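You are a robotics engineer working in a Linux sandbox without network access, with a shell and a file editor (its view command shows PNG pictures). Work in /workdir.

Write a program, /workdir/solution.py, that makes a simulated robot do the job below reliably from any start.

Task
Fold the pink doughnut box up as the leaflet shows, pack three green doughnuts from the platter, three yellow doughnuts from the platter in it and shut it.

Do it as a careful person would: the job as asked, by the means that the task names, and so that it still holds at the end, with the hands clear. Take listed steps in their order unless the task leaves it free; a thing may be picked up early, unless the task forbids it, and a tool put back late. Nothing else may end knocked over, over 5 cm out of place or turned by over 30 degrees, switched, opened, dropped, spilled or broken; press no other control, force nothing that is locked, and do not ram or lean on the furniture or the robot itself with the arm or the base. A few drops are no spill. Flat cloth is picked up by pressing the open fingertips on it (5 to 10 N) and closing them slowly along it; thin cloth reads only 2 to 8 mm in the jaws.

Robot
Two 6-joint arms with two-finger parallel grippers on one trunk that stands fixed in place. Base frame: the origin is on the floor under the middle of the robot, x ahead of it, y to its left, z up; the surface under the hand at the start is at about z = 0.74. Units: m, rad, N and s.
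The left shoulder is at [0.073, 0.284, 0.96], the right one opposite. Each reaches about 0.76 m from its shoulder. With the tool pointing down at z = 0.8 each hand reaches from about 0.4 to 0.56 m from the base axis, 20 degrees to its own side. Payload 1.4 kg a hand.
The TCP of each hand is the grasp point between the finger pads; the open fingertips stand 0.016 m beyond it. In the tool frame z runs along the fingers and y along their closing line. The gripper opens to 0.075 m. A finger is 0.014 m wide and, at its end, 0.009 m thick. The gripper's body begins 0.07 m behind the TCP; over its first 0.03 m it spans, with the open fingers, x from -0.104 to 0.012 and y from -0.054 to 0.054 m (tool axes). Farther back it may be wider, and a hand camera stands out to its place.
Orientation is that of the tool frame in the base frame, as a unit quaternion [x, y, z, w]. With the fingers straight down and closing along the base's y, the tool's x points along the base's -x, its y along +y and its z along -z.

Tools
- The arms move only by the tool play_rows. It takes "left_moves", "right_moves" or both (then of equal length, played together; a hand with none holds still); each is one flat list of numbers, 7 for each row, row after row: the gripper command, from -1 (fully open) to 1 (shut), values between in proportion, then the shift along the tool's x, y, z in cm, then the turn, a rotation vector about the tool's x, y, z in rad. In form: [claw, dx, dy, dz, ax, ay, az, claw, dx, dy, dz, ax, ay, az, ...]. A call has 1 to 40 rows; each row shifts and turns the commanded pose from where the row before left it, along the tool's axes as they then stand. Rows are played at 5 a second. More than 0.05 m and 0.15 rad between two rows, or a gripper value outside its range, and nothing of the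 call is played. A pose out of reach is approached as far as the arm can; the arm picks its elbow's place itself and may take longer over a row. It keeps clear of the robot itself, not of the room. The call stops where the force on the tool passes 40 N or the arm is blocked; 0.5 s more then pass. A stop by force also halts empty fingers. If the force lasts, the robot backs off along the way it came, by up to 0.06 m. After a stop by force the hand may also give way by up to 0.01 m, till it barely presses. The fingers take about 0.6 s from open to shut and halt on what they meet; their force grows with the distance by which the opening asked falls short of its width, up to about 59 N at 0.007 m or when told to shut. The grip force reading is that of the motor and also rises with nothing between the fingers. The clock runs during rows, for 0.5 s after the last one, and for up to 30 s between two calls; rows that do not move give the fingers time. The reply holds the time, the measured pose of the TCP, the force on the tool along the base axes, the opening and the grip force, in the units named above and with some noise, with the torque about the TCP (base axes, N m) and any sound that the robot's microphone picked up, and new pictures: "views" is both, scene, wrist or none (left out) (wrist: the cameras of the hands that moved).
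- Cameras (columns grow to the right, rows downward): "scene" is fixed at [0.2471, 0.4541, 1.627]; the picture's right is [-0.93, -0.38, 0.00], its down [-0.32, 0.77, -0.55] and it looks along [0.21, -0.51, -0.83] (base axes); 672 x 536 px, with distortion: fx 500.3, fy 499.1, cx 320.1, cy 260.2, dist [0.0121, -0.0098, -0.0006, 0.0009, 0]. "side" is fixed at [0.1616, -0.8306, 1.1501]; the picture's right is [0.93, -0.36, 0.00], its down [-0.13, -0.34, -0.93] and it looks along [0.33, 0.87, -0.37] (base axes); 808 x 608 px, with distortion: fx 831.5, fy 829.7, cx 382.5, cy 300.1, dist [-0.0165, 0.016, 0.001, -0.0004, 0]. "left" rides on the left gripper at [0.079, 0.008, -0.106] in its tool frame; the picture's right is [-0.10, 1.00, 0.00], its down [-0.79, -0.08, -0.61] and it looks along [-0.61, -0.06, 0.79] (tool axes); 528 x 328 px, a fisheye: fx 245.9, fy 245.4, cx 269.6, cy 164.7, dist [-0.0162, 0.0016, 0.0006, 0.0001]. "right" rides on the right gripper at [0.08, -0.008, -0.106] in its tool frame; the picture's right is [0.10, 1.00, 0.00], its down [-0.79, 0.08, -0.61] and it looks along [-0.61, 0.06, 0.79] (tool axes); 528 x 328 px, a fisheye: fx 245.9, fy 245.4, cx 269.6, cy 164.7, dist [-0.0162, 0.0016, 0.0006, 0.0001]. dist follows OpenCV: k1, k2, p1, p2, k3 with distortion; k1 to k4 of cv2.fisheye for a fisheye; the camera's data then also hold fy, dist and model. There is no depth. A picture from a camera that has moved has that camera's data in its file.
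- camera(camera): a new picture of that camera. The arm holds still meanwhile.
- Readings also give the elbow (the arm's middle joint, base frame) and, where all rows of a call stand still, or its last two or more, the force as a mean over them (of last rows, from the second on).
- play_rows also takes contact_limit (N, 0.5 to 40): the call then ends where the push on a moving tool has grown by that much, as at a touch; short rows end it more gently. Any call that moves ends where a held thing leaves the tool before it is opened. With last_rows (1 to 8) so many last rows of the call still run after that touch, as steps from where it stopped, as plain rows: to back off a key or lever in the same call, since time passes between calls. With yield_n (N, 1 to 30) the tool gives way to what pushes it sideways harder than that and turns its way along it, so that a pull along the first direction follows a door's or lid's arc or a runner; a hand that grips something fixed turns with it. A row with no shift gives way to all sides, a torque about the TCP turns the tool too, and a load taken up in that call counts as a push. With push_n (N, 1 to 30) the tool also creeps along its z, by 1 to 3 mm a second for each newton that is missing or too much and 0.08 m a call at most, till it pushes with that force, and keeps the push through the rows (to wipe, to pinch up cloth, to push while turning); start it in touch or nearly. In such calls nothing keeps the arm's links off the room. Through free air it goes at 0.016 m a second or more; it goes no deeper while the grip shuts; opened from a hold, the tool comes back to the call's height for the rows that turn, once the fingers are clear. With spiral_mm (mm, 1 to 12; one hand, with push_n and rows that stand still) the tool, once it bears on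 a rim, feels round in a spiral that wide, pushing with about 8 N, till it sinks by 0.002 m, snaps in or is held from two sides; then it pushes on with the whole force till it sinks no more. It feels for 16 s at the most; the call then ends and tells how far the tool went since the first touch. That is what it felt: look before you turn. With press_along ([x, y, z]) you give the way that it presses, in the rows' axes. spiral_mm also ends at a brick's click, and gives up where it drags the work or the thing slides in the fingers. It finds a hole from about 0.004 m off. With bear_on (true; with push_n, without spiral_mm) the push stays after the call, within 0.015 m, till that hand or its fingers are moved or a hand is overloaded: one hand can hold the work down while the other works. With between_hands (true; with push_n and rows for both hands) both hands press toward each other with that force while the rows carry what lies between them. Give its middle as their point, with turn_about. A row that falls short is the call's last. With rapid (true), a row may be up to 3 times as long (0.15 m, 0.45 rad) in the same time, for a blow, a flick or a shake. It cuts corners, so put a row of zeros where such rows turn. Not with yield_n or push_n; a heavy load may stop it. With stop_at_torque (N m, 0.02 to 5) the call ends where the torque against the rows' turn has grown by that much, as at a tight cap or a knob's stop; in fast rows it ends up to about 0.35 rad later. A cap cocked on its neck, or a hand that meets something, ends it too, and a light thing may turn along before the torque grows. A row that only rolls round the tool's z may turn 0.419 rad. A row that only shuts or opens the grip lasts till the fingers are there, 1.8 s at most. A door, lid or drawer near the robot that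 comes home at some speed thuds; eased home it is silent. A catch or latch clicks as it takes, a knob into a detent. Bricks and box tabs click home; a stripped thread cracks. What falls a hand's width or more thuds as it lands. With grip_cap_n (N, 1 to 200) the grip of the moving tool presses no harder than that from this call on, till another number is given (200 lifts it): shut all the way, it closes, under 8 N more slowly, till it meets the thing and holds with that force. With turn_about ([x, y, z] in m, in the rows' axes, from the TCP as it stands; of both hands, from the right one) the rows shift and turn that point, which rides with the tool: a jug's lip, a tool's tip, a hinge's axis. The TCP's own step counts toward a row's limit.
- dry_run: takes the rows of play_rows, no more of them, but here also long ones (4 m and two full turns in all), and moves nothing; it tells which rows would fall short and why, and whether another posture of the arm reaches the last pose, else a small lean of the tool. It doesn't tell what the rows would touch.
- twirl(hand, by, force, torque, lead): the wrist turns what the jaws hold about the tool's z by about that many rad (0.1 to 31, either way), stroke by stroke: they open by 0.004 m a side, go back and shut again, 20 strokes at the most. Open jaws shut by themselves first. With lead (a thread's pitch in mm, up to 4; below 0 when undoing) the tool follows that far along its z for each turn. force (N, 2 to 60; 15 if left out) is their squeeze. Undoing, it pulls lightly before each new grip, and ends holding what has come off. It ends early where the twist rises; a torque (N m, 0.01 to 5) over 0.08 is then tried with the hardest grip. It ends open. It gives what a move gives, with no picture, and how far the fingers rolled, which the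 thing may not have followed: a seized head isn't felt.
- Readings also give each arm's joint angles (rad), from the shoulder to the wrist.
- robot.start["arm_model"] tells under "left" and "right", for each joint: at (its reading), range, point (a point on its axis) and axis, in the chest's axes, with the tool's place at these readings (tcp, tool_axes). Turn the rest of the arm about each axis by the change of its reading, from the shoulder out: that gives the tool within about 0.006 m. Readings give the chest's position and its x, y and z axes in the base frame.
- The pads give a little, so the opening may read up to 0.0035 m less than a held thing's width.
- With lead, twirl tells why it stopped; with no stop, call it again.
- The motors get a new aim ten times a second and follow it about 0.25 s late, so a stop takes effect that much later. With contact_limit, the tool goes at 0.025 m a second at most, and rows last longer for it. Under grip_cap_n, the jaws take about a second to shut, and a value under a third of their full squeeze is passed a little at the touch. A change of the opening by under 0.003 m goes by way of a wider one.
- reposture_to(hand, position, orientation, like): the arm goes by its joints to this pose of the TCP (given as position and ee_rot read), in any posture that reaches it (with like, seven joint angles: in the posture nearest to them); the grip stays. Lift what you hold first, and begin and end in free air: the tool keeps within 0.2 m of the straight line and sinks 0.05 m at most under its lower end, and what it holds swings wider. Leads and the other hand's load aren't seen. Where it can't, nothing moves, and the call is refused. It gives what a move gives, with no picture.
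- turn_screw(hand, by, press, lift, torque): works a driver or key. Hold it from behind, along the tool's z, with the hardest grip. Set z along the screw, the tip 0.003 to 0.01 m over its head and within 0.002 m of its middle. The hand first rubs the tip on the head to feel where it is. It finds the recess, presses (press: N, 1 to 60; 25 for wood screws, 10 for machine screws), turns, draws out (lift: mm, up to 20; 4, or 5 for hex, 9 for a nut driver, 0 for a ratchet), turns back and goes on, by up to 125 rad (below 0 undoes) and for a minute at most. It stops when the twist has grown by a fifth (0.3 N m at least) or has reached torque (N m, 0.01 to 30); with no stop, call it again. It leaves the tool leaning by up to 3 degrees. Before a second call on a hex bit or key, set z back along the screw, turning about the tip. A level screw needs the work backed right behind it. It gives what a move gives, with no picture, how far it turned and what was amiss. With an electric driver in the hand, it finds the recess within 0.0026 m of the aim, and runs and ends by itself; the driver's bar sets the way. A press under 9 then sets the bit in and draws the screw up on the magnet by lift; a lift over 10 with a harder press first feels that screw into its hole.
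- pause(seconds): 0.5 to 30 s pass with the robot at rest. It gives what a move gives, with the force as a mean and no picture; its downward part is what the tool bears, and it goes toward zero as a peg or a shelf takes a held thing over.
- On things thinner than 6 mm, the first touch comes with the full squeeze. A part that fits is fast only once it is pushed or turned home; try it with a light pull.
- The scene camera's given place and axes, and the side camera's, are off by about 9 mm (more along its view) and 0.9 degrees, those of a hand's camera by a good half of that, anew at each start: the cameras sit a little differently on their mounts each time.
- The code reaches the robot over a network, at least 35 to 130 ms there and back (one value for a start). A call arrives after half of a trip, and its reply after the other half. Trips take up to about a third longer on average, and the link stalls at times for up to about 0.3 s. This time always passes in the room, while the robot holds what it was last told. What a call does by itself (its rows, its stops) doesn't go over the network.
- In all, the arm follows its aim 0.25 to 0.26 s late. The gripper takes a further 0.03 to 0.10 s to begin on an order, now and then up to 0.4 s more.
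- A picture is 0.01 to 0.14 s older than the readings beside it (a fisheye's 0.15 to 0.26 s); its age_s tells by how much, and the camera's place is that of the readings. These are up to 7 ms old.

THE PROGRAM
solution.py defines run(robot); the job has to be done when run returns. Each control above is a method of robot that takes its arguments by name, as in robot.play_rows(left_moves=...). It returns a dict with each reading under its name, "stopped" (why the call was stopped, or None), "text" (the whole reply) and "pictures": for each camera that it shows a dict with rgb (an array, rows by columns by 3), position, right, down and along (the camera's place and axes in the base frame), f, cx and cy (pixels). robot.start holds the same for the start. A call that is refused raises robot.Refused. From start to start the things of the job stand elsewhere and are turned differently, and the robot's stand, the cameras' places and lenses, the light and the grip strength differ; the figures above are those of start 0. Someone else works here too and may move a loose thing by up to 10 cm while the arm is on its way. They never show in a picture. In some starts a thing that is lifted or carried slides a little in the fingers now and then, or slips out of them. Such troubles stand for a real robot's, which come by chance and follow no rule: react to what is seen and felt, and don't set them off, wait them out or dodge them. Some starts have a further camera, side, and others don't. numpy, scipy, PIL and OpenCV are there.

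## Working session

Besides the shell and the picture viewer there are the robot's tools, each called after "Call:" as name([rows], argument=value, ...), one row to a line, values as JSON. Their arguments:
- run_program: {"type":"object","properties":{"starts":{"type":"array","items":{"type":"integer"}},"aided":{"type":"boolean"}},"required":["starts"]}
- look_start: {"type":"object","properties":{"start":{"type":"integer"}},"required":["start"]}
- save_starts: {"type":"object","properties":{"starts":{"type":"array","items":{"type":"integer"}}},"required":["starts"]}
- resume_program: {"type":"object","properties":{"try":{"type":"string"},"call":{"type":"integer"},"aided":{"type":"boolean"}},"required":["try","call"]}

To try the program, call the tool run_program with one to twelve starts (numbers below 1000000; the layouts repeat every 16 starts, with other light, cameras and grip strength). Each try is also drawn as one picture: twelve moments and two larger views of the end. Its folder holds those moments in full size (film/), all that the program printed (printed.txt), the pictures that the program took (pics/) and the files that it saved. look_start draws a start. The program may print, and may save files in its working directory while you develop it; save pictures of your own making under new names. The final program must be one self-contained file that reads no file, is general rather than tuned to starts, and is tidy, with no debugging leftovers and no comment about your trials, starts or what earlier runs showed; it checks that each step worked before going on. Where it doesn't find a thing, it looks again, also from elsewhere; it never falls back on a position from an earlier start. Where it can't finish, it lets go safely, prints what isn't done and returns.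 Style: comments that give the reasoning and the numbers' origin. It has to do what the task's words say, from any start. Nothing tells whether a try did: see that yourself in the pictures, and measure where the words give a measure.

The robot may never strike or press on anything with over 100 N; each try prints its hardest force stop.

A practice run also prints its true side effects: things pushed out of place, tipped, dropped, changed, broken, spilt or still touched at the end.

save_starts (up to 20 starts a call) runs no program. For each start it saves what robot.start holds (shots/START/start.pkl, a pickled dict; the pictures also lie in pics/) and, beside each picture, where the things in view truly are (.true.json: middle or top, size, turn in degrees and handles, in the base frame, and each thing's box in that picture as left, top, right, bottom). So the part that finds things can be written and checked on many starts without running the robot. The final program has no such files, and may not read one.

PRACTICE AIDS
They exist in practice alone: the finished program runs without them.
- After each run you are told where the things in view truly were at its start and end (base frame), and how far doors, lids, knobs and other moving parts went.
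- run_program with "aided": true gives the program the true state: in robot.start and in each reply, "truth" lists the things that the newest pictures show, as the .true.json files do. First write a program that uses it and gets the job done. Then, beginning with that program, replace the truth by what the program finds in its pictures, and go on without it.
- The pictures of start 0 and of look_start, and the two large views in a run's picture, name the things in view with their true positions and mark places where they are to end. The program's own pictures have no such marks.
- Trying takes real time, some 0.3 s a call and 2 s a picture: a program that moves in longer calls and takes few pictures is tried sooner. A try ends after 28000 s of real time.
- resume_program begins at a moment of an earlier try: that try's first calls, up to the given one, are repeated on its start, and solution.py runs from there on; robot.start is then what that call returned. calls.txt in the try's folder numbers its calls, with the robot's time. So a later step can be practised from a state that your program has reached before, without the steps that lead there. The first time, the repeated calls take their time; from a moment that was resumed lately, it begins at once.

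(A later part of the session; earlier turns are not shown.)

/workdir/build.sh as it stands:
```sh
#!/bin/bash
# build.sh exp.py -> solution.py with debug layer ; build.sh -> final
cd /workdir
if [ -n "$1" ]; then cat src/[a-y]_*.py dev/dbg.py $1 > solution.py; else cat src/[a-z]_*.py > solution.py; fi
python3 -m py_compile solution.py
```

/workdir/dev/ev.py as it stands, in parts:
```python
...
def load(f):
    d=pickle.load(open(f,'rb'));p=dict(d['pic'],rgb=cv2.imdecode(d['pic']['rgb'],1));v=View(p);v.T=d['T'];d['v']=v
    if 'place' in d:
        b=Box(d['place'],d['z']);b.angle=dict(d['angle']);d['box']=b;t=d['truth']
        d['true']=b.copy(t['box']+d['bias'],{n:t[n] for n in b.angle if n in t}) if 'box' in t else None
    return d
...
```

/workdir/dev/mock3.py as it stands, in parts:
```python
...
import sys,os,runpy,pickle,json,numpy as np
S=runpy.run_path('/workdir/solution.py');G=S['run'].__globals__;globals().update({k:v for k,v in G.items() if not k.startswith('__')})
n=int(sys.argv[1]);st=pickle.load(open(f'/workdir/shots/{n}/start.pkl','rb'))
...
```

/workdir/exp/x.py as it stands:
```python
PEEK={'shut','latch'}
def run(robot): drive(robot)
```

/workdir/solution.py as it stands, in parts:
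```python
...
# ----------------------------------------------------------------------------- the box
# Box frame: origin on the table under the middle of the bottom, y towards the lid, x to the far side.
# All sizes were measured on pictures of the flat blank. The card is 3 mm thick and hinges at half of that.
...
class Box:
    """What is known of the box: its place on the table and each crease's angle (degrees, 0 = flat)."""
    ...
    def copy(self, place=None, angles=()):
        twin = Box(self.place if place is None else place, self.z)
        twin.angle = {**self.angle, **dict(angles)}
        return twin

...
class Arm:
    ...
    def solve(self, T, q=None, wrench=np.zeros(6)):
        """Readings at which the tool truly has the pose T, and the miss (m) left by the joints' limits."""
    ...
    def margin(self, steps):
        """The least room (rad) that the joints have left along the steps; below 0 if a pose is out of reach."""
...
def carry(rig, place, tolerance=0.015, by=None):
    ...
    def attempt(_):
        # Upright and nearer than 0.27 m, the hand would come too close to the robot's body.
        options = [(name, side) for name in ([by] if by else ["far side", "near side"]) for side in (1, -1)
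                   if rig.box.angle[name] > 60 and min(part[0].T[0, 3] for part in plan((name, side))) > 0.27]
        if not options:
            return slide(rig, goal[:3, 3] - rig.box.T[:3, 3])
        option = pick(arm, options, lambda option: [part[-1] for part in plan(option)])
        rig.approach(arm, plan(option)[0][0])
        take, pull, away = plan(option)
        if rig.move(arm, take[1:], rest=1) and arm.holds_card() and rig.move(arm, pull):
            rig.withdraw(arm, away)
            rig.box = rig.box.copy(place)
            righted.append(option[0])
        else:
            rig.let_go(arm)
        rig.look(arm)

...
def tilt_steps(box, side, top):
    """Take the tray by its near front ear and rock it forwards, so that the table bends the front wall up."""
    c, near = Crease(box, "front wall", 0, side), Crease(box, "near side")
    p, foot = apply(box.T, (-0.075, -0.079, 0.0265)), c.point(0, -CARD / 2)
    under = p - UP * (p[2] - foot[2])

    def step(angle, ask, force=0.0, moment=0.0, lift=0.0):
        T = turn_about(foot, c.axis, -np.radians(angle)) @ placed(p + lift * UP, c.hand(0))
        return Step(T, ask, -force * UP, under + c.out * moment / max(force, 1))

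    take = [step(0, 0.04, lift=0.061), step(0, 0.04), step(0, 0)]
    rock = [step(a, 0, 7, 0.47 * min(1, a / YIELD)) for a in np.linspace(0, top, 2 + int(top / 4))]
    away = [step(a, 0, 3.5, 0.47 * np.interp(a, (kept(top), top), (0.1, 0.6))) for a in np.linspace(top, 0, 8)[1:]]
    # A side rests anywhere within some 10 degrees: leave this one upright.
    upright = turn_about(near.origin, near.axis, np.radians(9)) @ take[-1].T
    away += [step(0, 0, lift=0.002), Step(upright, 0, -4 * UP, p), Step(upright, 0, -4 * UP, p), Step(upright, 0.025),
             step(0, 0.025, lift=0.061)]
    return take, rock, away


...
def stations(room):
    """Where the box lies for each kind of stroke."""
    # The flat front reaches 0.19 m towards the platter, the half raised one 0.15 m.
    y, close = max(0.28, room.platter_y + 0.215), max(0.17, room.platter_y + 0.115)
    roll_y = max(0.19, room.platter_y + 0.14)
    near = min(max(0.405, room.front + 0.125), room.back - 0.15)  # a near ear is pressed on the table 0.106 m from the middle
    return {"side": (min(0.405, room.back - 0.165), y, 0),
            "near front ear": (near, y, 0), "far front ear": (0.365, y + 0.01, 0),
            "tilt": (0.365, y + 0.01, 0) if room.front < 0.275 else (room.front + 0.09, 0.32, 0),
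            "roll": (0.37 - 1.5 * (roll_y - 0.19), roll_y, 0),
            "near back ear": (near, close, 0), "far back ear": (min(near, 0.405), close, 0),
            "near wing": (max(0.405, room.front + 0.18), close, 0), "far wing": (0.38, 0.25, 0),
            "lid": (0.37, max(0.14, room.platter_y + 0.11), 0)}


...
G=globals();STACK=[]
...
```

```bash
cd /workdir && for r in 082_start96 082_start99 082_start111 083_start100 083_start102 083_start103; do echo == $r; sed -n '1,/DONE 3/p' runs/$r/log.txt | grep -v "^    look\|nuts\|DONE" | sed 's/ misfits.*//; s/stopped in row \([0-9]*\) (left hand): the held thing left.*/slip \1/;s/stopped in row \([0-9]*\) (left hand): the force.*/force \1/; s/ box\[[^]]*\]//; s/^ *[0-9]* //' | cut -c1-90 | tr '\n' ';'; echo; done
```

```text
== 082_start96
room 0.306/0.285 0.692/0.69;slide  at[507,55,-47];slide  at[506,70,-50];slide  at[506,71,-52];TXT 29 LF [1,0,-1] force 7;pinch l[-129,2,4] e[0,0,0] F[0,0,0] w68.7;pinch ns>1 at[505,69,-53];slide  at[506,72,-54];pinch ns>11 at[511,74,-47] ns=15;pinch ns>18 at[510,75,-46] ns=18;fold ns>90 at[392,283,-3] ns=89 nfe=-18 nbe=-18;pinch fs>18 at[391,278,-10] fs=17;fold fs>89 at[421,280,6] fs=89 fbe=-20 ffe=-20;twist nfe>88 at[412,283,30] nfe=84;carry  at[363,288,-5];twist ffe>82 at[364,290,-40] ffe=82 fs=88;carry  at[396,318,-2];tilt  at[410,328,110] fw=12;carry  at[395,319,-2] fs=85 fs=89;tilt  at[405,331,128] nfe=82;carry  at[395,316,1] fs=85 fs=90;tilt  at[408,328,127];carry  at[393,320,-4] fs=85 fs=89;tilt  at[411,327,79] nfe=84 fw=22;
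== 082_start99
room 0.180/0.195 0.555/0.59;slide  at[377,111,-161];slide  at[388,111,-163];slide  at[393,111,-163];pinch ns>17 at[392,114,-152] ns=18;no card sq13 l[-122,2,32] e[-12,2,-4] F[0,0,1] w8.0 ns=70;fold ns>29 at[408,112,-139] ns=33;fold ns>89 at[388,283,-4] ns=88 nfe=-15 nbe=-15;pinch fs>16 at[384,280,-11] fs=18;fold fs>88 at[400,282,5] fs=89 ffe=-19 fbe=-20;twist nfe>86 at[393,283,64] nfe=83;carry  at[362,288,2];twist ffe>82 at[368,292,-63] ffe=80 fs=86;tilt  at[382,288,-44] fw=27;
== 082_start111
room 0.298/0.315 0.660/0.7;pinch ns>12 at[498,136,-40] ns=17;pinch ns>22 at[498,136,-39] ns=19;fold ns>89 at[399,277,-8] ns=88 nbe=-15 nfe=-15;pinch fs>16 at[393,274,-18] fs=17;fold fs>89 at[412,280,4] fs=89 ffe=-19 fbe=-20;twist nfe>87 at[404,282,55] nfe=83 ns=85;carry  at[364,288,2];twist ffe>83 at[368,294,-55] ffe=81 fs=87;carry  at[386,318,11] fs=89;tilt  at[369,343,280] nfe=74 ns=88 fw=12 fs=85;carry  at[386,317,3] fs=89;tilt  at[402,320,66] nfe=83 fw=22;
== 083_start100
room 0.242/0.235 0.624/0.66;pinch ns>14 at[447,103,322] ns=17;fold ns>89 at[395,281,6] ns=88 nfe=-16 nbe=-16;pinch fs>15 at[396,279,3] fs=13;no card sq40 l[113,-3,30] e[1,-3,-10] F[0,1,-1] w0.0 fs=10;fold fs>11 at[390,282,-17];pinch fs>17 at[372,280,-50] fs=17;slide  at[385,283,-58];carry  at[404,280,0];fold fs>89 at[405,283,4] fs=89 ffe=-19 fbe=-19;twist nfe>87 at[397,285,49] nfe=84 ns=85;carry  at[363,289,0];twist ffe>82 at[367,294,-64] ffe=80 fs=87;tilt  at[371,293,-45] ns=89 fw=28 fs=84;
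== 083_start102
room 0.178/0.23 0.564/0.575;slide  at[391,336,138];slide  at[393,336,139];pinch ns>9 at[385,337,126] ns=10;slide  at[392,336,131];pinch ns>13 at[388,337,128] ns=15;slide  at[396,336,129];TXT 48 force 18;fold l[-130,-44,24] e[0,0,0] F[0,0,0] w1.8 ns=143 nfe=-12 nbe=-12;fold ns>79 at[382,279,-4] ns=76 nbe=-2 nfe=-2;slide  at[393,276,5];fold ns>90 at[394,279,-10] ns=88 nfe=-12 nbe=-13;pinch fs>13 at[392,277,-12] fs=16;pinch fs>15 at[380,278,-44] fs=19;carry  at[401,279,1];no card sq46 l[111,-4,24] e[0,-4,-12] F[0,1,-1] w0.0;fold fs>14 at[388,282,-10];pinch fs>22 at[371,287,-16] fs=21;slide  at[386,282,-19];carry  at[386,282,-19];fold fs>89 at[401,284,-8] fs=90 ffe=-21 fbe=-21;twist nfe>88 at[387,289,82] nfe=83;carry  at[368,290,-2];twist ffe>81 at[381,302,-164] ffe=78;carry  at[366,291,-21];tilt  at[382,290,16] fw=23;
== 083_start103
room 0.198/0.2 0.556/0.59;slide  at[395,227,103];pinch ns>12 at[394,229,108] ns=17;pinch ns>15 at[391,229,102] ns=19;slide  at[396,227,102];TXT 40 force 2;fold l[-133,1,4] e[0,0,0] F[0,0,0] w43.0 ns=21;fold ns>20 at[394,226,99];pinch ns>19 at[392,226,100];slide  at[395,226,103];fold ns>90 at[377,272,-19] ns=88 nbe=-15 nfe=-14;pinch fs>16 at[373,267,-26] fs=17;slide  at[382,276,-23];carry  at[382,276,-23];fold fs>89 at[397,282,5] fs=89 ffe=-20 fbe=-20;twist nfe>89 at[388,285,61] nfe=84;carry  at[367,289,-5];twist ffe>83 at[373,295,-68] ffe=81 fs=87;carry  at[364,291,-14] fs=90;tilt  at[378,290,4] fw=28;
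```

```bash
cd /workdir && ./build.sh exp/x.py && cat > dev/t1.py <<'EOF'
import sys,runpy,pickle,numpy as np
S=runpy.run_path('/workdir/solution.py');G=S['run'].__globals__;globals().update({k:v for k,v in G.items() if not k.startswith('__')})
st=pickle.load(open('/workdir/shots/0/start.pkl','rb'));L=Arm('left',st);R=Arm('right',st)
def tray(x,y,yaw=0,**k): return Box((x,y,np.radians(yaw))).copy(angles={'near side':88,'far side':88,'near front ear':84,'far front ear':82,**{n.replace('_',' '):v for n,v in k.items()}})
EOF
cd dev && python3 - <<'EOF'
from t1 import *
for yaw in (0,-12,12):
  print('yaw',yaw)
  for y in (0.25,0.29,0.32,0.36,0.40):
    print(y,[ [int(100*L.margin(tilt_steps(tray(x,y,yaw),s,55)[1][::7])) for s in(1,-1)] for x in (0.35,0.365,0.385,0.395,0.41,0.43)])
for x,y in((0.365,0.29),(0.395,0.32)):
  for s in (1,-1):
    st_=tilt_steps(tray(x,y),s,55)[1];q=None
    for k in (0,7,14): q,m=L.solve(st_[k].T,q,st_[k].wrench);print(x,s,k,q.round(2),round(m,4))
print(L.range.T)
EOF
grep -A12 "DONE 2" ../runs/082_start96/log.txt | cut -c1-150 | head -12
```

```text
yaw 0
0.25 [[-5, 19], [-6, 16], [-7, 0], [-7, 0], [-8, 0], [-8, -1]]
0.29 [[-6, 25], [-7, 25], [-8, 25], [-8, 25], [-9, 22], [-10, 17]]
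0.32 [[-8, 25], [-8, 25], [-9, 25], [-10, 25], [-10, 25], [-11, 25]]
0.36 [[-9, 25], [-10, 25], [-11, 25], [-11, 25], [-12, 25], [-13, 25]]
0.4 [[-20, 25], [-20, 25], [-19, 25], [-18, 25], [-18, 25], [-17, 25]]
yaw -12
0.25 [[-8, 25], [-8, 25], [-9, 25], [-10, 25], [-11, 25], [-11, 25]]
0.29 [[-9, 25], [-10, 25], [-11, 25], [-11, 25], [-12, 25], [-13, 25]]
0.32 [[-19, 25], [-21, 25], [-20, 25], [-19, 25], [-19, 25], [-18, 25]]
0.36 [[-17, 25], [-19, 25], [-18, 25], [-17, 25], [-17, 25], [-16, 25]]
0.4 [[-14, 25], [-17, 25], [-16, 25], [-15, 25], [-15, 25], [-14, 25]]
yaw 12
0.25 [[-2, -1], [-3, -2], [-4, -2], [-4, -2], [-4, -3], [-5, -3]]
0.29 [[-4, 13], [-5, 0], [-5, -1], [-6, -1], [-6, -1], [-7, -2]]
0.32 [[-5, 22], [-6, 19], [-6, 13], [-7, 0], [-7, 0], [-8, -1]]
0.36 [[-7, 25], [-8, 25], [-8, 25], [-9, 24], [-9, 19], [-10, 12]]
0.4 [[-9, 25], [-10, 25], [-10, 25], [-11, 25], [-11, 25], [-11, 25]]
0.365 1 0 [ 0.85  0.16  2.62  0.38  1.75 -2.04] 0.0768
0.365 1 7 [ 0.9   0.52  2.23  0.82  1.93 -2.04] 0.0353
0.365 1 14 [ 0.95  0.92  1.84  1.23  2.07 -1.96] 0.0
0.365 -1 0 [0.31 0.36 2.26 0.51 1.57 0.31] 0.0
0.365 -1 7 [0.59 0.61 1.98 0.83 1.96 0.65] 0.0
0.365 -1 14 [0.76 1.04 1.53 1.33 2.21 1.03] 0.0
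0.395 1 0 [ 0.76  0.22  2.57  0.4   1.8  -2.04] 0.1017
0.395 1 7 [ 0.8   0.57  2.19  0.82  2.   -2.04] 0.0562
0.395 1 14 [ 0.82  0.91  1.87  1.17  2.16 -2.04] 0.0035
0.395 -1 0 [0.19 0.43 2.16 0.55 1.57 0.19] 0.0
0.395 -1 7 [0.47 0.63 1.94 0.8  2.   0.52] 0.0
0.395 -1 14 [0.65 1.03 1.53 1.27 2.28 0.92] 0.0
[[-2.583 -1.536  0.035 -1.536  0.035 -2.059]
 [ 3.019  2.059  3.054  1.536  3.107  2.059]]
DONE 2 fold_front_ears call 84 t360 cpu68
    look 85 0.70 off[8,4,-19]
    look 88 0.69 off[9,4,-9]
  84 carry  at[396,318,-2]
    look 89 0.82 off[9,3,-4]
    look 92 0.85 off[6,3,-19]
  88 tilt  at[410,328,110] fw=12
    look 93 0.94 off[9,6,-11]
    look 96 0.73 off[9,5,-9]
  92 carry  at[395,319,-2] fs=85 fs=89
    look 97 0.89 off[8,4,-10]
  96 tilt  at[405,331,128] nfe=82
```

```bash
cd /workdir && ls && wc -l src/*.py dev/dbg.py && cat build.sh && cat exp/x.py
```

```text
__pycache__
build.sh
dev
exp
pics
runs
shots
solution.py
src
start0
view
   109 src/a_geom.py
   122 src/b_box.py
   279 src/c_view.py
   181 src/d_arm.py
    49 src/e_room.py
   236 src/f_rig.py
   226 src/g_flap.py
   314 src/h_tray.py
   123 src/i_pack.py
   150 src/j_job.py
    17 src/z_run.py
   144 dev/dbg.py
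  1950 total
#!/bin/bash
# build.sh exp.py -> solution.py with debug layer ; build.sh -> final
cd /workdir
if [ -n "$1" ]; then cat src/[a-y]_*.py dev/dbg.py $1 > solution.py; else cat src/[a-z]_*.py > solution.py; fi
python3 -m py_compile solution.py
PEEK={'shut','latch'}
def run(robot): drive(robot)
```

```bash
cd /workdir && cat src/h_tray.py
```

```text
# ----------------------------------------------------------------------------- ears and walls

def pin(rig, arm, spot, lean, yaw, towards, push=(0, 0, 0)):
    """Hold the bottom down at that spot with the shut fingers and 13 N. Returns the steps that lift them again."""
    def plan():
        box = rig.box
        R, p = hand_down(box.yaw + yaw, lean, box.yaw + towards), apply(box.T, (*spot, CARD + 0.001 + 0.009 * sin(lean)))
        return [Step(placed(p - 0.11 * R[:, 2], R), 0), Step(placed(p + 0.006 * UP, R))] + [
            Step(placed(p, R), None, force, p) for force in (-6 * UP, -9 * UP, box.T[:3, :3] @ push - 13 * UP)]

    rig.approach(arm, plan()[0])
    steps = plan()
    rig.move(arm, steps[1:])
    return steps[2::-1]


def behind_front(box, x, y, z, lean, push=0.0):
    """The right hand's shut fingers, leaning in over the platter, with their tips' leading edge at that point of the box."""
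    R = hand_down(box.yaw, lean, box.yaw + 90)
    return Step(placed(apply(box.T, (x, y, z)), R, (0, 0.0085, 0.015)), 0, push * box.T[:3, 1])


def brace(rig, x):
    """Set the right hand's fingers against the front wall, so that the box can't slide or spin that way.
    Returns the steps that take them away."""
    rig.approach(rig.right, behind_front(rig.box, x, -0.11, 0.09, 35))
    rig.move(rig.right, [behind_front(rig.box, x, y, 0.042, 35) for y in (-0.095, -0.0835)])
    return [behind_front(rig.box, x, -0.1, 0.045, 35), behind_front(rig.box, x, -0.15, 0.11, 35)]


def twist_steps(box, name, side, top, lean, sink=0.0):
    """Grip an ear from above and turn it about its upright crease, while its side leans by `lean`.
    The hand presses down and inwards, so that the table's friction keeps the box from turning along."""
    panel = PANELS[name]
    sx, sy = np.sign(panel.hinge[0]), panel.out[1]
    start, stands, rest = max(-8, box.angle[name]), box.angle[panel.parent], kept(top) + 4

    def step(angle, lean, ask, force=0.0, lift=0.0, inside=0.055):
        frame = box.copy(angles={name: angle, panel.parent: lean}).frames()[name]
        p = apply(frame, (sx * (0.132 + lift - sink), sy * 0.117, CARD / 2))
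        y, z = side * frame[:3, 2], -sx * frame[:3, 0]
        return Step(placed(p, np.array([np.cross(y, z), y, z]).T), ask, -force * UP, apply(box.T, (sx * 0.106, sy * (0.079 - inside), 0)))

    wide = 0.035 + 0.05 * sin(start - box.angle[name])
    take = [step(start, stands, wide, lift=0.058), step(start, stands, wide), step(start, stands, 0)]
    turn = [step(start, lean, 0, 4)] + [step(a, lean, 0, 8) for a in np.linspace(start, top, max(3, int((top - start) / 6.3)))]
    away = [step(rest + (top - rest) * f, lean, 0, 2.4 + 4 * f, inside=0.055 * f * f) for f in np.linspace(1, 0, 10)[1:]]
    away += [step(rest, stands, 0), step(rest, stands, 0.025), step(rest, stands, 0.025, lift=0.063)]
    return take, turn, away


def twist(rig, name, top, prop=None):
    """`prop` is where along the front wall the right hand braces the box meanwhile."""
    arm = rig.left

    def plan(side, **more):
        return twist_steps(rig.box, name, side, top, lean, **more)

    # A side that leans outwards presses its ear's foot on the blank less, and suits the wrist on the far side.
    for lean in (88,) if "back" in name else (79, 82, 85) if "far" in name else (83,):
        side, margin = arm.choose((1, -1), lambda side: plan(side)[0][1:2] + plan(side)[1][::-5][::-1])
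        if margin > 0.06:
            break
    if margin < -0.005:
        raise Failed(f"the {name} is out of reach")
    rig.approach(arm, plan(side)[0][0])
    take, _, _ = plan(side)
    box = rig.box
    free = None if prop is None else brace(rig, prop)
    rig.box = box
    if rig.move(arm, take, rest=3) and arm.holds_card():
        _, turn, away = plan(side, sink=(inv(take[-1].T) @ arm.pose())[2, 3])
        rig.withdraw(arm, away, rig.move(arm, turn, pace=0.02, rest=24))
        rig.box.angle[name] = kept(top)
    else:
        rig.let_go(arm)
    rig.look(arm, {name: (-30, 100)})
    if free:
        rig.move(rig.right, free)


def tilt_steps(box, side, top):
    """Take the tray by its near front ear and rock it forwards, so that the table bends the front wall up."""
    c, near = Crease(box, "front wall", 0, side), Crease(box, "near side")
    p, foot = apply(box.T, (-0.075, -0.079, 0.0265)), c.point(0, -CARD / 2)
    under = p - UP * (p[2] - foot[2])

    def step(angle, ask, force=0.0, moment=0.0, lift=0.0):
        T = turn_about(foot, c.axis, -np.radians(angle)) @ placed(p + lift * UP, c.hand(0))
        return Step(T, ask, -force * UP, under + c.out * moment / max(force, 1))

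    take = [step(0, 0.04, lift=0.061), step(0, 0.04), step(0, 0)]
    rock = [step(a, 0, 7, 0.47 * min(1, a / YIELD)) for a in np.linspace(0, top, 2 + int(top / 4))]
    away = [step(a, 0, 3.5, 0.47 * np.interp(a, (kept(top), top), (0.1, 0.6))) for a in np.linspace(top, 0, 8)[1:]]
    # A side rests anywhere within some 10 degrees: leave this one upright.
    upright = turn_about(near.origin, near.axis, np.radians(9)) @ take[-1].T
    away += [step(0, 0, lift=0.002), Step(upright, 0, -4 * UP, p), Step(upright, 0, -4 * UP, p), Step(upright, 0.025),
             step(0, 0.025, lift=0.061)]
    return take, rock, away


def tilt(rig, top=55):
    arm = rig.left
    side = pick(arm, (1, -1), lambda side: tilt_steps(rig.box, side, top)[1][::7])
    rig.approach(arm, tilt_steps(rig.box, side, top)[0][0])
    take, rock, away = tilt_steps(rig.box, side, top)
    if rig.move(arm, take, rest=3) and arm.holds_card():
        rig.withdraw(arm, away, rig.move(arm, rock, pace=0.02, rest=15))
        rig.box.angle["front wall"] = kept(top)
    else:
        rig.let_go(arm)
    rig.look(arm, {"front wall": (0, 45)})


ROLLED = {"front wall": 90, "wall top": 80, "inner wall": 100}
SPRUNG = {"front wall": 52, "wall top": 54, "inner wall": 60}  # what the creases keep if the tabs don't hold


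def inner_end(c, pitch, p, roll, width, inward=0.0, down=0.0, back=0.0):
    """The middle of the inner finger's end is at p and pushes so."""
    T = placed(p, c.hand(roll), (0, -c.side * (width / 2 + 0.0045), 0.0115))
    return Step(pitched(T, p, pitch) @ pose((0, 0, -back)), width, -inward * c.out - down * c.up, p)


def over_steps(c, pitch):
    """One finger pushes the front wall upright, and its flap on over the ears, which are the fulcrum."""
    def wall(angle, width, push=0.0, off=0.0, back=0.0):
        roll = np.interp(angle, (45, 85), (-22, -10))
        p = c.turned(angle, 0.101, -CARD / 2) + (0.005 + off - 0.009 * sin(22 + roll)) * c.out - 0.007 * c.up
        return inner_end(c, pitch, p, roll, width, push, 0.3 * push, back)

    up = [wall(c.angle, 0, off=0.012, back=0.06), wall(c.angle, 0, off=0.012)]
    up += [wall(a, 0 if a < 72 else 0.06, np.interp(a, (c.angle, 60, 90), (0, 4, 4.2))) for a in np.linspace(c.angle, 90, 12)]
    # The finger's end is round, 6 mm in radius. It slips unless its force stays within 20 degrees of the flap's normal.
    over = []
    for a in np.linspace(0, 91, 14):
        p = c.point(np.interp(a, (60, 90), (-0.002, 0.003)) - 0.045 * sin(a) + 0.0062 * cos(a), 0.049 + 0.045 * cos(a) + 0.0062 * sin(a))
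        way, force = a + np.interp(a, (60, 75), (8, 18)), 8.9 * np.interp(a, (0, 25, 70, 90), (0.5, 1, 1.05, 1.1))
        over.append(inner_end(c, pitch, p, np.interp(a, (0, 90), (-10, -20)), 0.06, force * cos(way), force * sin(way)))
    return [up, over[:7], over[7:11], over[11:]]


def again_steps(c, pitch):
    """The outer finger pushes a wall that has sprung back upright again, while the inner one passes over its flap."""
    def wall(angle, width, push=0.0, off=0.0, back=0.0):
        p = c.turned(angle, 0.038, -CARD / 2 - off)
        T = pitched(c.by_outer(p, np.interp(angle, (50, 90), (-38, -25)), width), p, pitch) @ pose((0, 0, -back))
        return Step(T, width, push * unit(c.turned(angle, 0.038) - p), p)

    return [[wall(50, OPEN, off=0.01, back=0.06), wall(50, OPEN, off=0.01)]
            + [wall(a, OPEN, (a - 50) / 6) for a in range(50, 91, 5)] + [wall(90, 0.05, 4)]]


def down_steps(c, pitch):
    """The jaws close, with the outer finger outside the wall, as the inner one presses the flap down."""
    steps = []
    for a in np.linspace(8, 66, 9):
        run = 0.039 * cos(a) + 0.0062 * sin(a)
        p = c.point(np.interp(a, (8, 30, 60, 85), (-0.006, -0.004, -0.004, -0.007)) - run, 0.0485 - 0.039 * sin(a) + 0.0062 * cos(a))
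        roll = np.interp(a, (8, 55), (-20, 0))
        width = (0.0085 + run) / cos(roll) - 0.0045 + np.interp(a, (8, 25), (0.004, -0.0005))
        steps.append(inner_end(c, pitch, p, roll, width, np.interp(a, (8, 30, 60), (-3, -2, 3)), np.interp(a, (8, 20, 40, 85), (11, 12, 9, 3))))
        if len(steps) > 1 and abs(width - steps[-2].width) < 0.0032:
            steps[-1].width = steps[-2].width
    return [steps[:2], steps[2:], [astride(c, pitch, 0.024, 0.01, inwards=0.008), astride(c, pitch, 0.011, 0.008)]]


def astride(c, pitch, width, z, down=0.0, inwards=0.0):
    """The jaws on both sides of the doubled wall, with the tips at the height z."""
    p = c.point(-0.0035 - inwards, z)
    return Step(pitched(placed(p, c.hand(0)), p, pitch), width, -down * c.up, p)


def latch(rig, c, pitch, clicks):
    """The tabs now stand on the bottom, and drop into their slots only where the doubled wall is 9.5 to 10.5 mm thick:
    try such widths low down, then drag the inner half down with a light grip."""
    arm = rig.right
    for width in (0.0094, 0.009, 0.0086, 0.0082, 0.0078, 0.0074):
        if rig.clicks < clicks:
            rig.squeeze(arm, [astride(c, pitch, 0.014, 0.007), astride(c, pitch, width, 0.007)], rest=5)
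    if rig.clicks < clicks:
        rig.squeeze(arm, [astride(c, pitch, 0.016, 0.007), astride(c, pitch, 0.016, 0.023), astride(c, pitch, 0.009, 0.023)], rest=3)
        rig.squeeze(arm, [astride(c, pitch, 0.009, z, down) for z, down in ((0.023, 10), (0.016, 16), (0.008, 18))], rest=4)
    if not rig.squeeze(arm, [astride(c, pitch, None, 0.012), astride(c, pitch, 0.03, 0.012), astride(c, pitch, 0.03, 0.12)], pace=0.02):
        rig.let_go(arm)


def roll(rig, clicks):
    """Roll the front wall over the ears; `clicks` will have been heard once its tabs are home."""
    arm = rig.right
    first = again_steps if rig.box.angle["wall top"] > 30 else over_steps

    def plan(side, pitch):
        c = Crease(rig.box, "front wall", 0, side)
        return first(c, pitch) + down_steps(c, pitch)

    side, pitch = pick(arm, [(side, pitch) for side in (1, -1) for pitch in (0, 10, -10)], lambda option: sum(plan(*option), [])[1::6])
    free = pin(rig, rig.left, (0, 0.05), 35, -90, -90, push=(0, -3, 0))
    try:
        rig.approach(arm, plan(side, pitch)[0][0])
        # The pauses between the parts let the arm, which trails its rows, and the creases catch up.
        parts = plan(side, pitch)
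        while parts and rig.squeeze(arm, parts[0], rest=1):
            parts.pop(0)
    finally:
        rig.move(rig.left, free)
    if len(parts) < 2:
        latch(rig, Crease(rig.box, "front wall", 0, side), pitch, clicks)
    else:
        rig.let_go(arm)
    rig.park(arm)
    if len(parts) < 6:
        rig.box.angle.update(ROLLED)
    rig.goto(rig.left, rig.lookout(rig.left, apply(rig.box.T, (0, -0.06, 0))), picture=True)
    rig.look(rig.left, {"front wall": (20, 92)})
    if len(parts) < 6 and rig.box.angle["front wall"] < 80:
        rig.box.angle.update(SPRUNG)


def seat(rig, x):
    """Press on the doubled wall at x along it, so that the tabs go right home."""
    def plan():
        R, p = hand_down(rig.box.yaw, 10, rig.box.yaw + 90), apply(rig.box.T, (x, -0.079, 0.0525))
        return [Step(placed(p + 0.05 * UP, R), 0), Step(placed(p + 0.005 * UP, R)), Step(placed(p, R), None, -12 * UP, p)]

    rig.approach(rig.right, plan()[0])
    steps = plan()
    rig.move(rig.right, steps[1:], rest=5)
    rig.withdraw(rig.right, steps[1::-1])


# ----------------------------------------------------------------------------- back wall and lid

def lift_steps(box, top):
    """Take the lid by its standing flap and swing it up, keeping it taut: the crease farthest from the hand yields."""
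    def step(angle, ask, force=0.0, pull=0.0, lift=0.0):
        c = Crease(box.copy(angles={"back wall": angle}), "lid flap", 0.03)
        T = turn_about(c.origin, c.axis, np.radians(-3 * angle / top)) @ placed(c.point(0, 0.018 + lift), c.hand(0))
        return Step(T, ask, force * c.up + pull * c.out, c.origin)

    start, rest = box.angle["back wall"], kept(top)
    return ([step(start, 0.04, lift=0.06), step(start, 0.04), step(start, 0)],
            [step(a, 0, 2.1 * min(1, (a - start) / YIELD), 5) for a in np.linspace(start, top, 10)],
            [step(rest + 8, 0, 1, 3), step(rest, 0), step(rest, 0.04), step(rest, 0.04, lift=0.06)])


def lift_back(rig):
    arm = rig.left
    rig.approach(arm, lift_steps(rig.box, 52)[0][0])
    take, swing, away = lift_steps(rig.box, 52)
    if rig.move(arm, take, rest=3) and arm.holds_card():
        rig.withdraw(arm, away, rig.move(arm, swing, rest=20))
        rig.box.angle["back wall"] = 17
    else:
        rig.let_go(arm)
    rig.look(arm, {"back wall": (0, 35)}, drift=0.003)


def shove(box, wall, lid, depth, moment=0.0, off=0.0, lift=0.0):
    """The shut fingers' flank, set upright, pushes level against the lid's end from behind; the tips are `depth` below it."""
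    end = Crease(box.copy(angles={"back wall": wall, "lid": lid}), "lid flap").point(0.0015, -0.0015)
    y = box.T[:3, 1]
    T = placed(end + (lift - depth) * UP + off * y, Crease(box, "back wall").hand(-22), (0, -0.009, 0.015))
    return Step(T, 0, -moment / (end[2] - box.z) * y, end)


def raise_back(rig):
    """Push the back wall upright and hold it there; it then keeps about half of that."""
    arm, box, start = rig.left, rig.box, rig.box.angle["back wall"]
    rig.goto(arm, shove(box, start, 0, 0.026, off=0.02, lift=0.09))
    steps = [shove(box, start, 0, 0.026, off=0.02)]
    steps += [shove(box, a, 0, np.interp(a, (16, 60), (0.026, 0.018)), np.interp(a, (start, start + 30), (0, 0.42)))
              for a in np.linspace(start, 90, 12)]
    done = rig.move(arm, steps + [shove(box, 90, 10, 0.018, 0.4)], rest=25)
    away = [shove(box, a, 0, 0.018, np.interp(a, (55, 90), (0, 0.15))) for a in (85, 70, 55, 45)]
    rig.withdraw(arm, away + [shove(box, 45, 0, 0.018, lift=0.09)], done)
    rig.box.angle["back wall"] = 45
    rig.look(arm, {"back wall": (0, 65)}, drift=0.004)


def on_lid(box, lid, moment, drag=0.0, lift=0.0):
    """The shut fingers' tips push on the lid well short of its end, where they can't buckle it, with the back wall upright."""
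    c = Crease(box.copy(angles={"back wall": 90, "lid": lid}), "lid flap")
    short = np.interp(lid, (0, 35), (0.022, 0.036))
    p = c.point(-short, -0.0015)
    T = placed(p + lift * UP, Crease(box, "back wall").hand(-22), (0, np.interp(lid, (63, 73), (-0.008, 0.008)), 0.0155))
    return Step(T, 0, moment / (0.152 - short) * (c.up - drag * c.out), p)


def shut(rig):
    """The left hand brings back wall and lid over while the right one holds the box, then tucks the flap in behind the wall."""
    left, right = rig.left, rig.right
    free = brace(rig, 0)
    box, start = rig.box, rig.box.angle["back wall"]
    rig.goto(left, shove(box, start - 5, 0, 0.03, off=0.02, lift=0.1))
    upright = [shove(box, start - 5, 0, 0.03, off=0.02)]
    upright += [shove(box, a, 0, 0.022, np.interp(a, (start, 90), (0, 0.2))) for a in np.linspace(start, 90, 5)]
    over = [on_lid(box, a, np.interp(a, (0, 14), (0.15, 0.42)), 0.5 * (a < 42)) for a in range(4, 69, 4)]
    strokes = ((left, upright, 1), (left, over[:5], 1), (left, over[5:10], 1), (left, over[10:14], 1),
               (right, [behind_front(box, 0, y, z, 45) for y, z in ((-0.1, 0.045), (-0.105, 0.08))], 0),
               (left, over[14:], 10),
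               (right, [behind_front(box, 0, -0.075, 0.078, 45, 1), behind_front(box, 0, -0.064, 0.076, 45, 3)], 3),
               (left, [on_lid(box, a, 0.42) for a in (72, 76, 80)], 3),
               (right, [behind_front(box, 0, y, z, 45) for y, z in ((-0.09, 0.08), (-0.16, 0.12))], 0),
               (left, [on_lid(box, 85, 0.42), on_lid(box, 90, 0.5), on_lid(box, 90, 1.1, -0.2)], 50))
    if all(rig.move(arm, steps, rest=rest) for arm, steps, rest in strokes):
        rig.move(left, [on_lid(box, 90, 0.5), on_lid(box, 90, 0), on_lid(box, 90, 0, lift=0.01)])
        rig.withdraw(left, [on_lid(box, 90, 0, lift=0.14)])
    else:
        rig.move(right, free[1:])
        rig.let_go(left)
    rig.box.angle.update({"back wall": 90, "lid": 90})
```

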